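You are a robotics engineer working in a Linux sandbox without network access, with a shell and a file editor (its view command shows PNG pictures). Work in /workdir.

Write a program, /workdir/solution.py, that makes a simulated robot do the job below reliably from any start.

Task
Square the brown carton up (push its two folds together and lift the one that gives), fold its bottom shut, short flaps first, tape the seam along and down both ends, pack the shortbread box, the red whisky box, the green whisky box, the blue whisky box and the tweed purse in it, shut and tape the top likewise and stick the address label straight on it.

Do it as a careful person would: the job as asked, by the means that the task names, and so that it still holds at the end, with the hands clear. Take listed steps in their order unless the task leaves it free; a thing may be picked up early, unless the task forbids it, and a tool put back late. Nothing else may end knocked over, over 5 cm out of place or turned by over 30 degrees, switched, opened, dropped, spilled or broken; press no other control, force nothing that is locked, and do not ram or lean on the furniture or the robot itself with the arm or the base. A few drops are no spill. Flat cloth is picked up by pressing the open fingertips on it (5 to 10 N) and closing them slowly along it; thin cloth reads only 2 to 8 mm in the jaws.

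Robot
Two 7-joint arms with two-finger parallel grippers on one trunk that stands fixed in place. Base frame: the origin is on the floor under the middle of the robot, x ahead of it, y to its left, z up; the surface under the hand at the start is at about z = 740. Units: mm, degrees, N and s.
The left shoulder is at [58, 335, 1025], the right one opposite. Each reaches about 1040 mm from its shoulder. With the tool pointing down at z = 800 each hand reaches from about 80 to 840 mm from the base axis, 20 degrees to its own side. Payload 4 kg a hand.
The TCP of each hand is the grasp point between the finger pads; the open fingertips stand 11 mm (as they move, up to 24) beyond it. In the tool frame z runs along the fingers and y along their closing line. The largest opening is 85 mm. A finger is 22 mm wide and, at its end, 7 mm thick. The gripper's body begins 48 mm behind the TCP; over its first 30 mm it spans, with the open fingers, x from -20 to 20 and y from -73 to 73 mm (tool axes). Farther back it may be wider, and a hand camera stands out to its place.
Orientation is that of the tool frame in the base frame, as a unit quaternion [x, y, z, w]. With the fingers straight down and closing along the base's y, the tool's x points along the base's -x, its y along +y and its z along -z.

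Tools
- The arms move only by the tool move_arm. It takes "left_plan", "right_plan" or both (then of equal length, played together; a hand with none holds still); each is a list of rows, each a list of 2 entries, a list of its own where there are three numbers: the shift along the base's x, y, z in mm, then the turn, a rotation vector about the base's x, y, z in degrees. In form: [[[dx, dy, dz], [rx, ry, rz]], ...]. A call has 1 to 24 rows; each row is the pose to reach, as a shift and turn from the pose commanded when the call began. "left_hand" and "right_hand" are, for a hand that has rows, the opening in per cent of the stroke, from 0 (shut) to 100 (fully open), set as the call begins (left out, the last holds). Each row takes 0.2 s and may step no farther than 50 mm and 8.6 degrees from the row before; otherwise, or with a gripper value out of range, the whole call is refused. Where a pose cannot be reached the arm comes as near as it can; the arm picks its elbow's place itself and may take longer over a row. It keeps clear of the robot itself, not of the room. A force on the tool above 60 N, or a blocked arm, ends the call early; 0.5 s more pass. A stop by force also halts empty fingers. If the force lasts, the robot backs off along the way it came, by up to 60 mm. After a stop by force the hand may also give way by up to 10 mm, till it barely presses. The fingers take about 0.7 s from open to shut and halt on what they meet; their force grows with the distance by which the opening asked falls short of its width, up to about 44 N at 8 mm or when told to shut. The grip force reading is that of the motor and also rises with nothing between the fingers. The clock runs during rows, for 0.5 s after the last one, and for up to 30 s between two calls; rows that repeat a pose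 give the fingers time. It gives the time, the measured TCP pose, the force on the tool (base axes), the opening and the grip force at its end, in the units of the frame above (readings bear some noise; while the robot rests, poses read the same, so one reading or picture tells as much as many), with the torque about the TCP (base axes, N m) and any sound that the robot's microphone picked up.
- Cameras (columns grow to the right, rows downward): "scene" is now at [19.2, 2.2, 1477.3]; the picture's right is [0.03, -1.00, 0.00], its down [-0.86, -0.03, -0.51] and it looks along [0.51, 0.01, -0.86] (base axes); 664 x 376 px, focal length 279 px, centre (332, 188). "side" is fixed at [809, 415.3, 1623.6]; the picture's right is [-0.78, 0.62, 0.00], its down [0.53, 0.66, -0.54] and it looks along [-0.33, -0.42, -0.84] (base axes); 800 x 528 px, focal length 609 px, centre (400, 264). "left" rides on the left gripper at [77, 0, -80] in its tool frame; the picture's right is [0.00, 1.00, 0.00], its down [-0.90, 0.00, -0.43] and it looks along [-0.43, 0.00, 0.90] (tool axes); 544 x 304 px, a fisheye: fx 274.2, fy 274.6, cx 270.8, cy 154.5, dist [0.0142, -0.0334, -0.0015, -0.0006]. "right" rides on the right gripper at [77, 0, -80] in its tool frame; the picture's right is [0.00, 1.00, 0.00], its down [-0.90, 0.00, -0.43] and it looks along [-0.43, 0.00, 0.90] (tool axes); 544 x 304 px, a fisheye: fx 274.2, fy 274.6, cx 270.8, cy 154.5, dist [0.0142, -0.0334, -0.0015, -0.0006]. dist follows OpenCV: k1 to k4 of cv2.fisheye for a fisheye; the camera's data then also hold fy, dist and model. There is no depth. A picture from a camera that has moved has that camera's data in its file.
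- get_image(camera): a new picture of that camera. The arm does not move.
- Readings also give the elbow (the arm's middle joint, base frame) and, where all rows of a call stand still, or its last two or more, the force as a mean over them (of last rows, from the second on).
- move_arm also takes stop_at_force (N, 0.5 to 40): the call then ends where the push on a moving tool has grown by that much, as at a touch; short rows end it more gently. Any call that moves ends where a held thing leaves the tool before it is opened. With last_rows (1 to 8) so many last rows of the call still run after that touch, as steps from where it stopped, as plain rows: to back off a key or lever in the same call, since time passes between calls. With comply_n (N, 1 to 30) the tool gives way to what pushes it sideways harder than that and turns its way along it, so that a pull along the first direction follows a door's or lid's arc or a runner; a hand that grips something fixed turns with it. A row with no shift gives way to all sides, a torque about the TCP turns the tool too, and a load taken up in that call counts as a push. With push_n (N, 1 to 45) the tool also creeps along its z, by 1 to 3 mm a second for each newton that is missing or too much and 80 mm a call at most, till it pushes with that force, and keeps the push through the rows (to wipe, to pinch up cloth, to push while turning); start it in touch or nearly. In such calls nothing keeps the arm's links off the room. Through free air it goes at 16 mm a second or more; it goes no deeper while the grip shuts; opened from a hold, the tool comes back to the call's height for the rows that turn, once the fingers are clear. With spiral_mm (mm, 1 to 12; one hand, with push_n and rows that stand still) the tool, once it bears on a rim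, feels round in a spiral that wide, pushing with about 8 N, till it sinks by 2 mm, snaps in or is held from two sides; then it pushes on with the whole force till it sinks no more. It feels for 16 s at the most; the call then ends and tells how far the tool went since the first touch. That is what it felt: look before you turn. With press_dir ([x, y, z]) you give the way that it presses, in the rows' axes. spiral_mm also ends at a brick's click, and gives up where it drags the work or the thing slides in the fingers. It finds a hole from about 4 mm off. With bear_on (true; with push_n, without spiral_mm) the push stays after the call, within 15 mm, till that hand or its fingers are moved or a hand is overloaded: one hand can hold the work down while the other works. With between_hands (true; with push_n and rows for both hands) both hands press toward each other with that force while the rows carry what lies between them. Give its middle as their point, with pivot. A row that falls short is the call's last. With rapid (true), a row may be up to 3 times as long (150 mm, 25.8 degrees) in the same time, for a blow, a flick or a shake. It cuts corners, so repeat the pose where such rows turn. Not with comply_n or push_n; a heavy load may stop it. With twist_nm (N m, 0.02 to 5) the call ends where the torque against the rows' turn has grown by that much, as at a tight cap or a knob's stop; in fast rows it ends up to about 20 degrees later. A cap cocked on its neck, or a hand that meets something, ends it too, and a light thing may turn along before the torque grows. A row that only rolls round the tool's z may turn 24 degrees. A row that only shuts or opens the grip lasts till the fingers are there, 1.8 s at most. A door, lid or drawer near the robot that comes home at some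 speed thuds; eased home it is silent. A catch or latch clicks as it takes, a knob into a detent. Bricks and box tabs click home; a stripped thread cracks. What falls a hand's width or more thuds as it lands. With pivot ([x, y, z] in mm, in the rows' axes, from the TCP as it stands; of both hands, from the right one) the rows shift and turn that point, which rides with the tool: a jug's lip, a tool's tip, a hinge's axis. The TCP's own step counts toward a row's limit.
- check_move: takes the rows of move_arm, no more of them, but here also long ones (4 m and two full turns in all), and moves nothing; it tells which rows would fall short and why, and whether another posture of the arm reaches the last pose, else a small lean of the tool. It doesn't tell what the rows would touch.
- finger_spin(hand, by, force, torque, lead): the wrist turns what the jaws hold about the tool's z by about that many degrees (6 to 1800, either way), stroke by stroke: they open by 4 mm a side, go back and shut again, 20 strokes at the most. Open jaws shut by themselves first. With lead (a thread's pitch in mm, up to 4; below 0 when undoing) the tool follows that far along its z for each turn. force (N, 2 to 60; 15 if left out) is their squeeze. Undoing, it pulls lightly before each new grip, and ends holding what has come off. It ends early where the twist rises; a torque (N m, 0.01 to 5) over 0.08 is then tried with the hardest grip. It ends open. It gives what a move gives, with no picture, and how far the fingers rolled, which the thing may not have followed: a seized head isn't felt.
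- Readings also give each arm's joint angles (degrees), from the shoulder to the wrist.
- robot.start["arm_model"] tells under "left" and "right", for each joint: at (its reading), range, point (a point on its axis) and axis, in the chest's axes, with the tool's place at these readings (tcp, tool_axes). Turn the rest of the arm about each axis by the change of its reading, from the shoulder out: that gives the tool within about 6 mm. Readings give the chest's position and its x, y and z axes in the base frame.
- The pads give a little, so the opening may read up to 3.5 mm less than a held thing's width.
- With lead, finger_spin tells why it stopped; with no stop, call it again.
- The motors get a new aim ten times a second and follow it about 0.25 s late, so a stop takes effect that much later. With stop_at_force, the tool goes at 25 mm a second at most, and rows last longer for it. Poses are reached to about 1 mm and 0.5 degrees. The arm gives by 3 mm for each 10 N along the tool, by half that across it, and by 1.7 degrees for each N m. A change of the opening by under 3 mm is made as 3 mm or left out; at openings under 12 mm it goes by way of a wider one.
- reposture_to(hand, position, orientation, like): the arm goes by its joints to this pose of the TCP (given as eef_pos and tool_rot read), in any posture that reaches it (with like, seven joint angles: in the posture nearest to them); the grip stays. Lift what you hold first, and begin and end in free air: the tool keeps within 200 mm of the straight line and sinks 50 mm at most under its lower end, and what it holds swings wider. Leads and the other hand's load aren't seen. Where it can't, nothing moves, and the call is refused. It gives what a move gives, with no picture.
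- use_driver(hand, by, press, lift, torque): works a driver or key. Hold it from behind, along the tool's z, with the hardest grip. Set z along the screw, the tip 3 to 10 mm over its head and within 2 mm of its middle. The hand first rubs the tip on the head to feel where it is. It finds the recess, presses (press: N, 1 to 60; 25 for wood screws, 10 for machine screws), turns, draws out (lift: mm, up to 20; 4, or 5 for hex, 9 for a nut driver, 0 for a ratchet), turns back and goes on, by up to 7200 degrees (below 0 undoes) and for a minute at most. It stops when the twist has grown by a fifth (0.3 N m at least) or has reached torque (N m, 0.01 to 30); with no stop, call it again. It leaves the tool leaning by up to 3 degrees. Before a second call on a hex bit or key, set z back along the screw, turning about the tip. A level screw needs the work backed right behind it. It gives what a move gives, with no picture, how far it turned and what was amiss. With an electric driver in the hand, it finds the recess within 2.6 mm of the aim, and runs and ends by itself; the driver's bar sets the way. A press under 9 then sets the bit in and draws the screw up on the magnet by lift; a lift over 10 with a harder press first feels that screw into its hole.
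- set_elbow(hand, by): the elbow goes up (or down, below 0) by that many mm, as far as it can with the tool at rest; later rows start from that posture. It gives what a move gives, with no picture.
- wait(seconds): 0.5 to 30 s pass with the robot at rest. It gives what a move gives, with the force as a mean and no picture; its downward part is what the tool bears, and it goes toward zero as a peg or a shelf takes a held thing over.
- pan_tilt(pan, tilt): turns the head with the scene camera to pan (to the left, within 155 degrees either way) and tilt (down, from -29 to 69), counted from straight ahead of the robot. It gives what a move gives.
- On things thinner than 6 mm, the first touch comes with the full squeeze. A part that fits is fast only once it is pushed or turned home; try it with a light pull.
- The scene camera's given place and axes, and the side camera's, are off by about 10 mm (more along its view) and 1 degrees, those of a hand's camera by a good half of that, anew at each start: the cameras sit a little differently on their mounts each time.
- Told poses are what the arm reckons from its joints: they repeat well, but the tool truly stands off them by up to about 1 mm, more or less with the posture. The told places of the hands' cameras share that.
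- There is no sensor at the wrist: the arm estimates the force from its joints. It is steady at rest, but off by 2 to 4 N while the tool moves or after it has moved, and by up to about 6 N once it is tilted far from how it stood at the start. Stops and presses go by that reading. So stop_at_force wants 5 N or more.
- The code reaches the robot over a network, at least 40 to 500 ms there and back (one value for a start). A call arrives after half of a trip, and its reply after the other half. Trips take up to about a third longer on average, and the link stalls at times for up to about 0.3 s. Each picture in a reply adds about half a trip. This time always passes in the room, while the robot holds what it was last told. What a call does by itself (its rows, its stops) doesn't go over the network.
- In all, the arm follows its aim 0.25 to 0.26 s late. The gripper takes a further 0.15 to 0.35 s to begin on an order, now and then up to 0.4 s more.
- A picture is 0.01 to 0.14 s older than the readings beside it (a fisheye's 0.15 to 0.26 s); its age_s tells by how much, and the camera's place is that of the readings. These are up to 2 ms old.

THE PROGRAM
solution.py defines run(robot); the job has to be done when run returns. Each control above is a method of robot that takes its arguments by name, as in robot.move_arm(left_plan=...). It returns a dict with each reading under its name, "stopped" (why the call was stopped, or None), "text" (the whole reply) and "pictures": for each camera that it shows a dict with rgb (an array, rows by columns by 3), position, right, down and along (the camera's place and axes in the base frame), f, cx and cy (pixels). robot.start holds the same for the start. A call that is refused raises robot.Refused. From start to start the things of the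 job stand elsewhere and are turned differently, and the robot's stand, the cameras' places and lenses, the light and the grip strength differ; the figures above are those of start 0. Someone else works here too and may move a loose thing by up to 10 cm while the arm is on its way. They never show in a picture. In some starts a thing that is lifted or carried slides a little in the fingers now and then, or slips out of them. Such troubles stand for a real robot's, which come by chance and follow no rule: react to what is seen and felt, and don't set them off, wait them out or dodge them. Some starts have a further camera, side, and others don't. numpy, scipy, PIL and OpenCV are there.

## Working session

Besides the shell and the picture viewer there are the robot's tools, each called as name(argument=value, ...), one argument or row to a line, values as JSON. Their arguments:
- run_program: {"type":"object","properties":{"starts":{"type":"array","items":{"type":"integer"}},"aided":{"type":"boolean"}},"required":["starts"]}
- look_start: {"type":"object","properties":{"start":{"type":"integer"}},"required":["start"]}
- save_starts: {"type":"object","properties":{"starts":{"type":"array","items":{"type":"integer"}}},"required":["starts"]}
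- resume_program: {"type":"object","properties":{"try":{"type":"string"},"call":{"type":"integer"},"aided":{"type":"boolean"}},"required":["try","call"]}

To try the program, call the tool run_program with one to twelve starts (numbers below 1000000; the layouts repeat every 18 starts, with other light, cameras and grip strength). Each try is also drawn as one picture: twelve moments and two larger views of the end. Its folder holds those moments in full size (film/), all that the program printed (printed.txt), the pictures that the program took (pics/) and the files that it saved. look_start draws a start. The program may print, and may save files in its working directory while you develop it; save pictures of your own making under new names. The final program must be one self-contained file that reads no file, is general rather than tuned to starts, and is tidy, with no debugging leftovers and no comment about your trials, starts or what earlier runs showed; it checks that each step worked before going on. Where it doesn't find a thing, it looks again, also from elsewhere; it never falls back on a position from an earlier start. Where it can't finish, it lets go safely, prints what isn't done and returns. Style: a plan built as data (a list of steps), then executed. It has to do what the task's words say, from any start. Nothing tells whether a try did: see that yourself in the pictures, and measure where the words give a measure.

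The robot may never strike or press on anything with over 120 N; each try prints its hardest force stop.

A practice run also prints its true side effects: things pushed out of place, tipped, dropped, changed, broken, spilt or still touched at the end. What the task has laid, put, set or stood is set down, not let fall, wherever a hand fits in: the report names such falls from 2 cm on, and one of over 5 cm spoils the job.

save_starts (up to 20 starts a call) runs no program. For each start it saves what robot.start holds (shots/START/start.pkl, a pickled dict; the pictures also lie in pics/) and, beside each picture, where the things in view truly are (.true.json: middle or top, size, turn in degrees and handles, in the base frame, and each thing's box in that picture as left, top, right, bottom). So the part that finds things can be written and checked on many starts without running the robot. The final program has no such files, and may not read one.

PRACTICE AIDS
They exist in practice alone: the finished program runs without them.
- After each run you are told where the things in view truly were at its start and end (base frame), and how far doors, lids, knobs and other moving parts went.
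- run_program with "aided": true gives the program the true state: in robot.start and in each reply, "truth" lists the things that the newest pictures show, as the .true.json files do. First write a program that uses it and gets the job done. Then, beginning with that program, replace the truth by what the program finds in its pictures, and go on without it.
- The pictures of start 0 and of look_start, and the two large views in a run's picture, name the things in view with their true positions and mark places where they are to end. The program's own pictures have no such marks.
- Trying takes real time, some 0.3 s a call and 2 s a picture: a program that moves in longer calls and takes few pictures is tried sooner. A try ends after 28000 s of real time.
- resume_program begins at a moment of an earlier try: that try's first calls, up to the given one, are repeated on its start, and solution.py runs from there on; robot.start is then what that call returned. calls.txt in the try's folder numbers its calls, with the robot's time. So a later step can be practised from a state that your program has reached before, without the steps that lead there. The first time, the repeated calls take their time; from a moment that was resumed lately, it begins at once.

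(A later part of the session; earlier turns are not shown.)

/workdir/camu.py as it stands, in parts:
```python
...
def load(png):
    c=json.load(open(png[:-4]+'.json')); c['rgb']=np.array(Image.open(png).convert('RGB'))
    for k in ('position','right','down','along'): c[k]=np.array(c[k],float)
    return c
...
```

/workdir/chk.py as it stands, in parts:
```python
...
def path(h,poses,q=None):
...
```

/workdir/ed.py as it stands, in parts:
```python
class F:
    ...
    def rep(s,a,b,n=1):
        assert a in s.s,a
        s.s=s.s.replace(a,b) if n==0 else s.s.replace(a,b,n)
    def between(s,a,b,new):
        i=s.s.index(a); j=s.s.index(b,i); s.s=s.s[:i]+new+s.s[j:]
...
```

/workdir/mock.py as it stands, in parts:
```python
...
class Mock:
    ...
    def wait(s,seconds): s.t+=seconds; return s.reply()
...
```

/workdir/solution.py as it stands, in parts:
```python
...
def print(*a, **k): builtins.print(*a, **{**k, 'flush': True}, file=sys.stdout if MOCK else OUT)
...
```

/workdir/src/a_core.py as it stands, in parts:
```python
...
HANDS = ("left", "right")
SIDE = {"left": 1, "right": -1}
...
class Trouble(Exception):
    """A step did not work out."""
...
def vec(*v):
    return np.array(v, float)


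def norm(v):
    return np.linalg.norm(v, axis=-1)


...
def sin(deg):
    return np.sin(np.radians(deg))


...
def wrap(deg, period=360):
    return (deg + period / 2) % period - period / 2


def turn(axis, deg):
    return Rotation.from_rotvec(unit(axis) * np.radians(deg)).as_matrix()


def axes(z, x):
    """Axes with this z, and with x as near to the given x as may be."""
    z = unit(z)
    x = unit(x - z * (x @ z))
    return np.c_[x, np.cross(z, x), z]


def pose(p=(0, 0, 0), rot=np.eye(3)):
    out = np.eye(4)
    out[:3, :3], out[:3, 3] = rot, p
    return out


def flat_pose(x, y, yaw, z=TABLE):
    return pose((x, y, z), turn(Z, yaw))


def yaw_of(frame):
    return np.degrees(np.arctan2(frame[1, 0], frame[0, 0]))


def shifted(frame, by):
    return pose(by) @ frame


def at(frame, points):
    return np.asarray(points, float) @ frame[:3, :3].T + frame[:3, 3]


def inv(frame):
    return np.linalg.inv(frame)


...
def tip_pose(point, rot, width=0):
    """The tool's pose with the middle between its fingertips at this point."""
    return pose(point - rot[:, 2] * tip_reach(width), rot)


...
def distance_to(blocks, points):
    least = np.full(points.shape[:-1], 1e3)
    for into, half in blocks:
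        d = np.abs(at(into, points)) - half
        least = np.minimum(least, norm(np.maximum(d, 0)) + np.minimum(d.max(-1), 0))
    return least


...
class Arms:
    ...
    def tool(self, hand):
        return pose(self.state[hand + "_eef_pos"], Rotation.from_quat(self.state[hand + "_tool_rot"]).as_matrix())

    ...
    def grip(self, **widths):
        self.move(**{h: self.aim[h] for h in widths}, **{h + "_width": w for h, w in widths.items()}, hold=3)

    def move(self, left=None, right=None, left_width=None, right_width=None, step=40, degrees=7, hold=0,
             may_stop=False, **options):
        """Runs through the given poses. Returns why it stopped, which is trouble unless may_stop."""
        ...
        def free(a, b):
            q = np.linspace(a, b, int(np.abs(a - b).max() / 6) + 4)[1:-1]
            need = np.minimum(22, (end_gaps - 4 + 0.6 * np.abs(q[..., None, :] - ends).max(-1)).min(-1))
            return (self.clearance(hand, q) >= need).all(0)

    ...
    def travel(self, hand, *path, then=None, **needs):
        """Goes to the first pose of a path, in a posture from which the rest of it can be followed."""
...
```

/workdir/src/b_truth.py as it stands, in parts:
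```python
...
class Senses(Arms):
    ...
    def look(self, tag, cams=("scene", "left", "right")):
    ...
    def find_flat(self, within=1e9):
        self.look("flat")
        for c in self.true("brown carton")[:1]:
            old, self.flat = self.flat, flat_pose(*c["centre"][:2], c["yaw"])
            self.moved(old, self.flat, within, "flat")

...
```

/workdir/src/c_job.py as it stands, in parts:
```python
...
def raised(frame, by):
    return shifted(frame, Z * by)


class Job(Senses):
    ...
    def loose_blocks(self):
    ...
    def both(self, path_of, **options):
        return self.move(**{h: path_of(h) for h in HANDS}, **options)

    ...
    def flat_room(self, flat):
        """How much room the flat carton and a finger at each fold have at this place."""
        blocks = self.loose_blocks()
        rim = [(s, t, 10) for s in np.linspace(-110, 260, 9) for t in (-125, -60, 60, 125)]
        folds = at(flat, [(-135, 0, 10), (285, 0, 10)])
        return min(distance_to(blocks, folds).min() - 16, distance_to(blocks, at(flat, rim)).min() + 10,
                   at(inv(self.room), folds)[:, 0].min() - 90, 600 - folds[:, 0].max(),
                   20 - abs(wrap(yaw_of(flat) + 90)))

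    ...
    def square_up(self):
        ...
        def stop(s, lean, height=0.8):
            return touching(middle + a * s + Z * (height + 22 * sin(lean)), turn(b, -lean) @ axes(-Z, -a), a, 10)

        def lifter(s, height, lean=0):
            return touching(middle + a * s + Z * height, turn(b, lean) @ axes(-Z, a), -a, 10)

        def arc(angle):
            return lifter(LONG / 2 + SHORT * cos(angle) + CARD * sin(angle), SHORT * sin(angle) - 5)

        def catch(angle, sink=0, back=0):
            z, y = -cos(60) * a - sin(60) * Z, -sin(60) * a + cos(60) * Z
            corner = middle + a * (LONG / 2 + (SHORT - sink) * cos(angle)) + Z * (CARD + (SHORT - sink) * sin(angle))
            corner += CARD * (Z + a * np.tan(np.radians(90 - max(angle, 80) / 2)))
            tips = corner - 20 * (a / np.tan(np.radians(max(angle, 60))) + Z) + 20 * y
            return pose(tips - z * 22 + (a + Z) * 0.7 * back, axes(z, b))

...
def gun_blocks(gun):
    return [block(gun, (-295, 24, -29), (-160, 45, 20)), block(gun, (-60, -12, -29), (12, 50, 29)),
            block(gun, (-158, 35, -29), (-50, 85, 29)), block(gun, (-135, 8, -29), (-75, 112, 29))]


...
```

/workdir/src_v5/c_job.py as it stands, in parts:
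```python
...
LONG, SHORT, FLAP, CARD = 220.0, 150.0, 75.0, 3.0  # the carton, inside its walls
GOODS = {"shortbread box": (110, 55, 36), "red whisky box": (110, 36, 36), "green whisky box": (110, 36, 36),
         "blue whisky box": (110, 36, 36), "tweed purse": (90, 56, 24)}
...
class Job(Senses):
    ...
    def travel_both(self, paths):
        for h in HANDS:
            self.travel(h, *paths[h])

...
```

View /workdir/runs/054_start3/film.png

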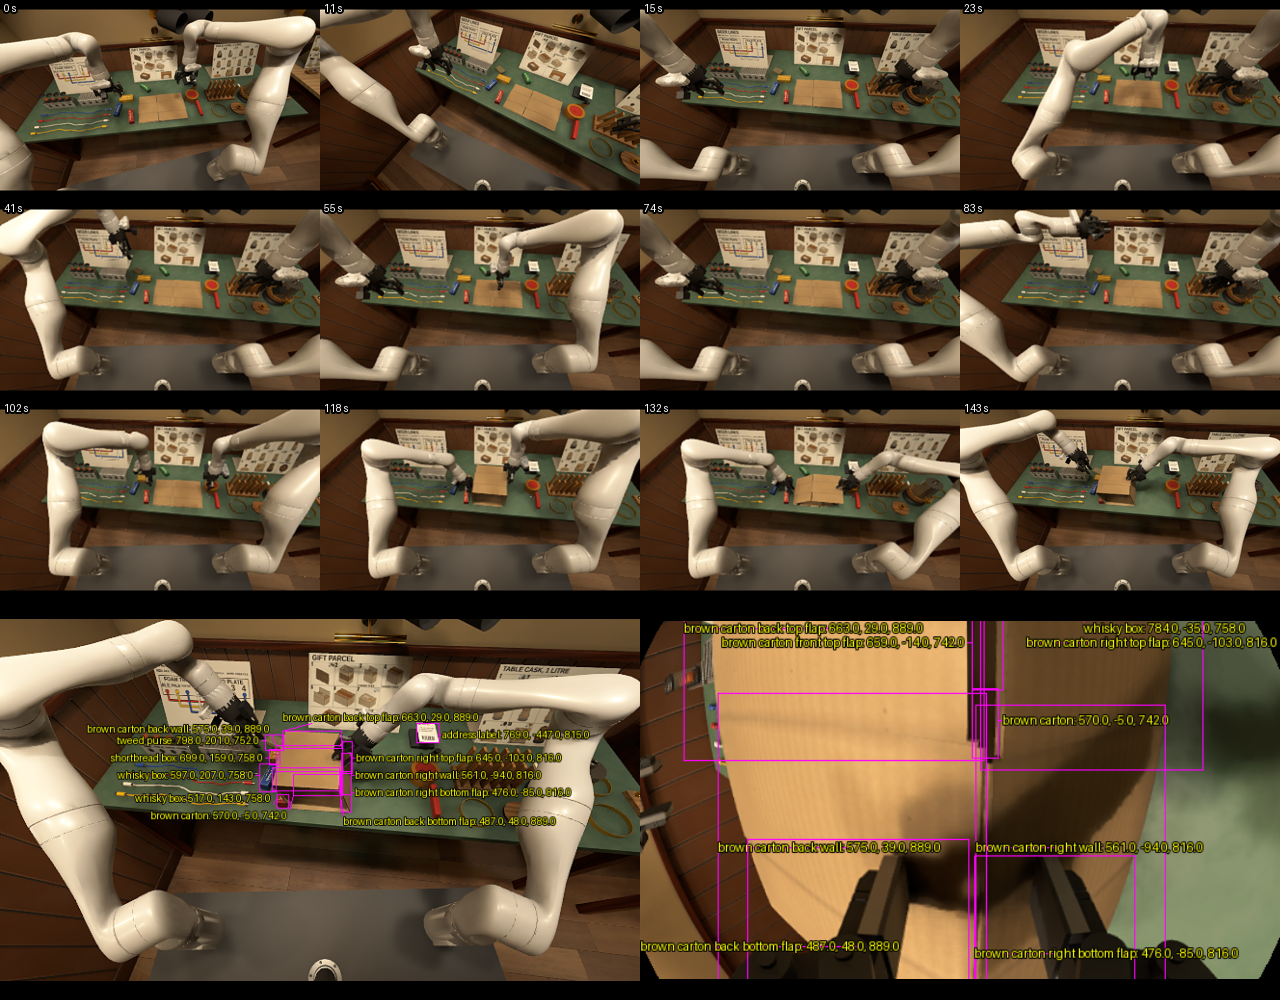

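```bash
cd /workdir && cat ed.py mock.py
cat > /tmp/e1.py <<'E'
import sys; sys.path.insert(0,'/workdir')
from ed import F
with F('/workdir/src/c_job.py') as f:
    f.between('    def lay_flat(self):','    def square_up(self):','''    def slide_way(self, start, goal):
        """Poses for the middle of the flat carton that swerve round the loose things."""
        rim = [(s, t, 0) for s in np.linspace(-185, 185, 13) for t in np.linspace(-125, 125, 9)]

        def way(swerve):
            return [shifted(between(start, goal, f), swerve * min(1, 4 * f, 4 - 4 * f)) for f in np.linspace(0, 1, 25)]

        def cost(swerve):
            points = np.array([at(p, rim) for p in way(swerve)])
            gaps = np.minimum(distance_to(self.loose_blocks(), points), 490 - at(inv(self.room), points)[..., 0])
            return (np.maximum(0, 15 - gaps.min(1)) ** 2).sum() + norm(swerve)

        return way(min(vec(*product(range(-100, 101, 20), range(-100, 101, 20), [0])), key=cost))

    def lay_flat(self):
        """Slides the flat carton under two fingertips till its folds lie left and right, and free."""
        goal = max((self.room @ flat_pose(*p, 0) for p in product(range(140, 221, 20), range(0, 91, 10), (-98, -90, -82))),
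                   key=self.flat_room)
        centre = pose((SHORT / 2, 0, 10))
        for _ in range(7):
            if self.flat_room(self.flat) >= min(0, self.flat_room(goal) - 8):
                return
            start, angle = self.flat @ centre, wrap(yaw_of(goal) - yaw_of(self.flat))
            pieces = int(abs(angle) // 50 + 1)
            frames = [p @ inv(start) for p in self.slide_way(start, goal @ centre)[:24 // pieces + 1]]
            rot = turn(Z, -angle / pieces / 2) @ axes(-Z, -X)
            rows = {h: [f @ tip_pose(start[:3, 3] + rot[:, 1] * SIDE[h] * 100, rot) for f in frames] for h in HANDS}
            self.grip(left=0, right=0)
            self.travel_both({h: [raised(rows[h][0], 100), *rows[h][::4]] for h in HANDS})
            self.find_flat(within=20)
            self.both(lambda h: raised(rows[h][0], 4), step=20)
            self.both(lambda h: [rows[h][0]] * 5 + rows[h], step=12, push_n=8, press_dir=[0, 0, -1])
            self.both(lambda h: raised(self.aim[h], 150), step=25)
            self.flat = frames[-1] @ self.flat
            self.find_flat()
        raise Trouble("the flat carton does not slide")

''')
    f.between('''        self.move([stop(-111 - 2 * sin(t)''','''        self.wait(8)
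        self.move(right=[catch(t, sink * np.clip((126 - t) / 20, 0, 0.6))''','''        self.move([stop(-111 - 2 * sin(t), np.clip(t - 40, 6, 30)) for t in angles], [arc(t) for t in angles],
                  step=20, hold=12)
        self.move(right=[arc(t) for t in range(80, 19, -10)] + [lifter(265, 80)], step=25)
        self.move([stop(-122, 30), stop(-114, 30)], [lifter(265, 140), lifter(265, 200)], right_width=40, step=20)
        self.travel("right", catch(28, 0, 70), catch(90), catch(131))
        self.look("half open")
        self.move(right=[catch(28, 0, 25), catch(28)], step=12)
        self.move(right=[catch(t, 2 * np.clip((t - 60) / 30, 0, 1)) for t in range(30, 97, 6)], step=20)
        self.move(right=catch(96, 2), hold=5, push_n=20, press_dir=[0, 0, -1], bear_on=True)
        sink = catch(96)[2, 3] - self.tool("right")[2, 3] + 5
        self.move(left=stop(-124, 30), step=4)
        self.move(left=[stop(-140, 30, 45), stop(-250, 30, 200)])
        self.aim["right"] = raised(self.tool("right"), -5)
        self.move(right=[catch(t, sink * np.clip((126 - t) / 20, 0, 1)) for t in range(102, 133, 6)], step=20)
''')
E
python /tmp/e1.py && grep -n "def square_up" -B3 -A3 src/c_job.py && grep -n "self.wait(8)" -B3 -A3 src/c_job.py | head -20
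```

```text
class F:
    def __init__(s,p): s.p='/workdir/'+p; s.s=open(s.p).read()
    def rep(s,a,b,n=1):
        assert a in s.s,a
        s.s=s.s.replace(a,b) if n==0 else s.s.replace(a,b,n)
    def between(s,a,b,new):
        i=s.s.index(a); j=s.s.index(b,i); s.s=s.s[:i]+new+s.s[j:]
    def __enter__(s): return s
    def __exit__(s,t,*a):
        if t is None: open(s.p,'w').write(s.s)
# mock.py [layouts...] : kinematic dry run of solution.py (dev build with truth)
import sys,json,pickle,os,io,contextlib,time
D=os.environ.get('D','/tmp/mock'); os.makedirs(D,exist_ok=True); os.chdir(D)
G={}; exec(compile(open('/workdir/solution.py').read(),'solution.py','exec'),G); globals().update({k:v for k,v in G.items() if not k.startswith('__')})
LAY=json.load(open('/workdir/layouts.json'))
class Mock:
    class Refused(Exception): pass
    def __init__(s,k):
        s.start=pickle.load(open(f'/workdir/shots/{k}/start.pkl','rb')); s.start['truth']=LAY[str(k)]['truth']
        s.q={h:vec(*s.start[h+'_joint angles']) for h in HANDS}; s.w={h:85 for h in HANDS}; s.t=0; s.job=None; s.worst={}; s.step=''
        s.cmd={h:tool_at(h,s.q[h]) for h in HANDS}; s.start.update(s.reply())
    def reply(s,stopped=None):
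        r={'stopped':stopped,'text':'','time':s.t,'pictures':{}}
        for h in HANDS:
            T=tool_at(h,s.q[h]); r.update({h+'_eef_pos':T[:3,3].tolist(),h+'_tool_rot':Rotation.from_matrix(T[:3,:3]).as_quat().tolist(),h+'_joint angles':s.q[h].tolist(),h+'_ft_force':[0,0,0],h+'_torque':[0,0,0],h+'_grip_width':s.w[h]})
        return r
    def note(s,tracks):
        n=max(len(t) for t in tracks.values()); T={h:tracks.get(h,np.repeat(s.q[h][None],n,0)) for h in HANDS}
        B={h:arm_balls(h,T[h],s.job.load[h]) for h in HANDS}; w=s.worst.setdefault(s.step,{})
        def put(k,v,x=''):
            if v<w.get(k,1e9): w[k]=v; WH[s.step,k]=str([x.lineno for x in traceback.extract_stack() if x.filename=='solution.py'][0]-OFF)+x
        D=norm(B['left'][0][:,:,None]-B['right'][0][:,None])-B['left'][1][:,None]-B['right'][1]
        put('arms',min(D[:,:10].min(),D[:,:,:10].min())); put('hands',D[:,:22,:22].min())
        for h in tracks:
            put('J'+h[0],joint_margin(T[h]).min(),'j%d'%(1+np.minimum(T[h]-LOW,HIGH-T[h]).min(0).argmin())); D=np.array([(distance_to([b],B[h][0])-B[h][1]).min(0) for b in s.job.fixed_blocks()[1:]+OWN_BODY]); put('room'+h[0],D.min(),'b%d/%d'%np.unravel_index(D.argmin(),D.shape))
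            put('tab'+h[0],(B[h][0][:,:,2]-B[h][1]-TABLE)[:,np.r_[:10,12:len(HAND_BALLS)+10]].min())
    def move_arm(s,**kw):
        tr={}; miss=0
        for h in HANDS:
            if kw.get(h+'_hand') is not None: s.w[h]=max(kw[h+'_hand']*0.85,MOCKW.get(h,0))
            if h+'_plan' not in kw: continue
            rows=[pose(s.cmd[h][:3,3]+d,Rotation.from_rotvec(np.radians(r)).as_matrix()@s.cmd[h][:3,:3]) for d,r in kw[h+'_plan']]
            tr[h],m=follow(h,s.q[h],rows); s.q[h]=tr[h][-1]; s.cmd[h]=rows[-1]; miss=max(miss,m)
        s.t+=0.5+0.2*len(rows); s.note(tr); return s.reply('short' if miss>10 else None)
    def reposture_to(s,hand,position,orientation,like):
        q=vec(*like); s.note({hand:np.linspace(s.q[hand],q,20)}); s.t+=np.abs(q-s.q[hand]).max()/12; s.q[hand]=q; s.cmd[hand]=tool_at(hand,q); return s.reply()
    def wait(s,seconds): s.t+=seconds; return s.reply()
    def get_image(s,camera): return {'pictures':{camera:{'rgb':np.zeros((4,4,3),np.uint8)}}}
    def pan_tilt(s,**k): return s.reply()
MOCKW={}; WH={}; OFF=open('/workdir/solution.py').read().split('# ---------------------------------------------------------------- the job')[0].count('\n')-2
def press_wall(s,along,height,pitch):
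    s.roll_clear((along+7*np.sign(along),height,pitch)); s.roll((along,height,pitch)); return along
Job.press_wall=press_wall
G['LOG']=open('log.txt','w'); G['MOCK']=True
VERB='-v' in sys.argv; only=[a[1:] for a in sys.argv if a[0]=='+']
for k in [int(a) for a in sys.argv[1:] if a.isdigit()] or range(18):
    m=Mock(k); job=Job(Counting(m,0)); m.job=job; out=''; t0=time.process_time()
    for name,f,*args in PLAN:
        m.step=name; G['LOG'].write(f'== {name}\n')
        try:
            with contextlib.redirect_stdout(G['LOG']): f(job,*args)
        except Exception as e: out+=f' {name}: TROUBLE {e!r} {[f.lineno for f in traceback.extract_tb(e.__traceback__)][1:]}'; break
    for name,w in m.worst.items():
        bad={a:f'{round(v)}@{WH[name,a]}' for a,v in w.items() if VERB and (not only or name in only) or v<{'h':-15,'J':5,'r':12,'a':5,'t':5}[a[0]]}
        if bad: out+=f' {name}{bad}'.replace("'",'').replace(': ','=').replace(',','')
    print(k,f't={m.t:.0f} cpu={time.process_time()-t0:.0f}',out,flush=True)Traceback (most recent call last):
  File "/tmp/e1.py", line 3, in <module>
    with F('/workdir/src/c_job.py') as f:
         ~^^^^^^^^^^^^^^^^^^^^^^^^^
  File "/workdir/ed.py", line 2, in __init__
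    def __init__(s,p): s.p='/workdir/'+p; s.s=open(s.p).read()
                                              ~~~~^^^^^
FileNotFoundError: [Errno 2] No such file or directory: '/workdir//workdir/src/c_job.py'
```

```bash
cd /workdir && sed -i "s#F('/workdir/src#F('src#" /tmp/e1.py && python /tmp/e1.py && grep -n "self.wait(8)" -B3 -A3 src/c_job.py | head -9; python mk.py loud=0 snap=0 && cat > /tmp/t.py <<'E'
import sys,json,pickle,os
os.chdir('/tmp')
G={}; exec(open('/workdir/solution.py').read(),G); globals().update(G)
LAY=json.load(open('/workdir/layouts.json'))
for k,lay in LAY.items():
    s=Job.__new__(Job); s.in_hand=None; s.carton=None
    s.room=np.array(lay['room']); get=lambda n:[t for t in lay['truth'] if t['name']==n]
    c=(get("brown carton")+[dict(centre=[506,77],yaw=-111)])[0]; s.flat=flat_pose(*c['centre'][:2],c['yaw'])
    g=get("red tape gun"); g=flat_pose(*g[0]["centre"][:2], g[0]["yaw"]) if g else s.room @ pose((225,-290,0)); s.gun=g@pose((142,-51,29))
    l=get("address label")[0]; s.label=flat_pose(*l["centre"][:2], l["yaw"] + 90, 815)
    w=sorted(get("whisky box"), key=lambda t: t.get("colour", 0))
    s.things={n: flat_pose(*t["centre"][:2], t["yaw"], t["centre"][2]) for n, t in zip(GOODS, get("shortbread box") + w + get("tweed purse"))}
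    goal=max((s.room @ flat_pose(*p, 0) for p in product(range(140, 221, 20), range(0, 91, 10), (-98, -90, -82))),key=s.flat_room)
    need=s.flat_room(s.flat) < min(0, s.flat_room(goal) - 8)
    out=''
    if need:
        c=pose((75,0,10)); w=s.slide_way(s.flat@c,goal@c)
        rim=[(a,t,0) for a in np.linspace(-185,185,38) for t in np.linspace(-125,125,26)]
        out=[int(distance_to(s.loose_blocks(),at(p,rim)).min()) for p in w[::2]],[int(distance_to(gun_blocks(s.gun),at(p,rim)).min()) for p in w[::2]],(w[12]-between(w[0],w[-1],.5))[:2,3]
    print(k,round(s.flat_room(s.flat)),round(s.flat_room(goal)),out)
E
python /tmp/t.py; cat /tmp/out.txt
```

```text
155-        self.move(left=[stop(-140, 30, 45), stop(-250, 30, 200)])
156-        self.aim["right"] = raised(self.tool("right"), -5)
157-        self.move(right=[catch(t, sink * np.clip((126 - t) / 20, 0, 1)) for t in range(102, 133, 6)], step=20)
158:        self.wait(8)
159-        self.move(right=[catch(t, sink * np.clip((126 - t) / 20, 0, 0.6)) for t in range(126, 89, -6)], step=20)
160-        self.move(right=catch(90, 0, 70), step=15)
161-        self.carton = pose(middle + Z * HALF[1], axes(b, a))
--
336-        self.travel("left", *second)
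0 -15 16 ([17, 22, 27, 24, 26, 28, 29, 31, 32, 30, 22, 14, 5], [25, 30, 35, 40, 39, 37, 35, 34, 32, 30, 22, 14, 5], array([ 0., 20.]))
1 6 12 
2 17 17 
3 6 11 
4 -164 15 ([46, 59, 62, 33, 16, 19, 36, 26, 12, 7, 31, 19, 8], [93, 85, 62, 33, 16, 19, 37, 49, 53, 54, 37, 22, 8], array([-100.,    0.]))
5 8 12 
6 -17 15 ([22, 16, 16, 34, 29, 24, 20, 17, 15, 14, 22, 14, 6], [22, 16, 16, 34, 29, 24, 20, 17, 15, 14, 22, 30, 39], array([-80., -20.]))
7 -25 17 ([0, 19, 38, 35, 32, 28, 24, 19, 14, 8, 13, 20, 28], [0, 19, 38, 58, 53, 49, 48, 51, 57, 64, 61, 54, 45], array([-60.,  40.]))
8 -1 15 ([-3, -9, 7, 5, 7, 8, 11, 13, 13, 8, -9, -10, -10], [-3, -9, 7, 26, 30, 35, 40, 45, 49, 52, 40, 29, 19], array([40., 40.]))
9 16 16 
10 5 19 
11 -14 18 ([-1, 5, 15, 24, 27, 30, 32, 36, 38, 41, 27, 5, 9], [37, 29, 21, 39, 41, 41, 41, 41, 42, 43, 27, 5, 9], array([-100.,  -20.]))
12 -3 17 ([19, 20, 20, 20, 18, 17, 15, 14, 12, 11, 9, 7, 6], [19, 20, 20, 20, 18, 17, 15, 14, 12, 11, 9, 7, 6], array([-20.,   0.]))
13 8 15 
14 -61 17 ([7, 13, 17, 18, 21, 22, 22, 21, 18, 14, 14, 14, 5], [7, 13, 17, 18, 21, 22, 22, 21, 18, 14, 14, 14, 14], array([-20., -20.]))
15 2 16 
16 5 16 
17 6 15 
```

```bash
cd /workdir/runs && for d in 053_start1 053_start10 053_start3 053_start4 054_start10 054_start4 054_start3; do echo $d $(ls -lt --time-style=+%H:%M:%S $d/*.pkl | awk '{print $6}' | sed -n '1p;$p' | tr '\n' ' ') $(ls -lt --time-style=+%H:%M:%S $d/pics/*.png | awk '{print $6}' | sed -n '1p;$p' | tr '\n' ' '); done; nproc; free -g | head -2; df -h /workdir | tail -1; du -sh 054_start10
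```

```text
053_start1 22:33:52 22:33:50 00:00:00 00:00:00
053_start10 22:33:52 22:33:50 00:00:00 00:00:00
053_start3 22:33:50 22:33:49 00:00:00 00:00:00
053_start4 22:33:51 22:33:50 00:00:00 00:00:00
054_start10 23:23:55 22:35:33 00:00:00 00:00:00
054_start4 22:42:07 22:35:34 00:00:00 00:00:00
054_start3 22:38:12 22:35:30 00:00:00 00:00:00
2
               total        used        free      shared  buff/cache   available
Mem:               3           0           3           0           0           3
/dev/vda        252G  1.9G   80G   3% /
140M	054_start10
```

```bash
cd /workdir && python - <<'E'
from ed import F
with F('src/c_job.py') as f:
    f.rep("rim = [(s, t, 10) for s in np.linspace(-110, 260, 9) for t in (-125, -60, 60, 125)]","rim = [(s, t, 10) for s in np.linspace(-110, 260, 13) for t in np.linspace(-125, 125, 9)]")
E
python mk.py loud=0 snap=0 goods=1 gun=1 && export OMP_NUM_THREADS=1 && (D=/tmp/mockA python mock.py 4 7 & D=/tmp/mockB python mock.py 3 11; wait) | cut -c1-300
```

```text
3 t=1123 cpu=44  survey{Jl=5@-70j4} pack5{rooml=-5@528b4/23}
4 t=1136 cpu=44  survey{Jr=4@-70j4} square{roomr=0@113b1/8} upright{roomr=8@218b7/8} pack1{rooml=-8@528b4/23} ready2{roomr=12@431b7/7} tape2{roomr=12@463b7/7}
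11 t=1109 cpu=47  upright{roomr=6@218b7/9} label{roomr=-6@556b7/16} stick{roomr=2@581b7/16}
7 t=1150 cpu=48  stick{roomr=-4@581b9/22}
```

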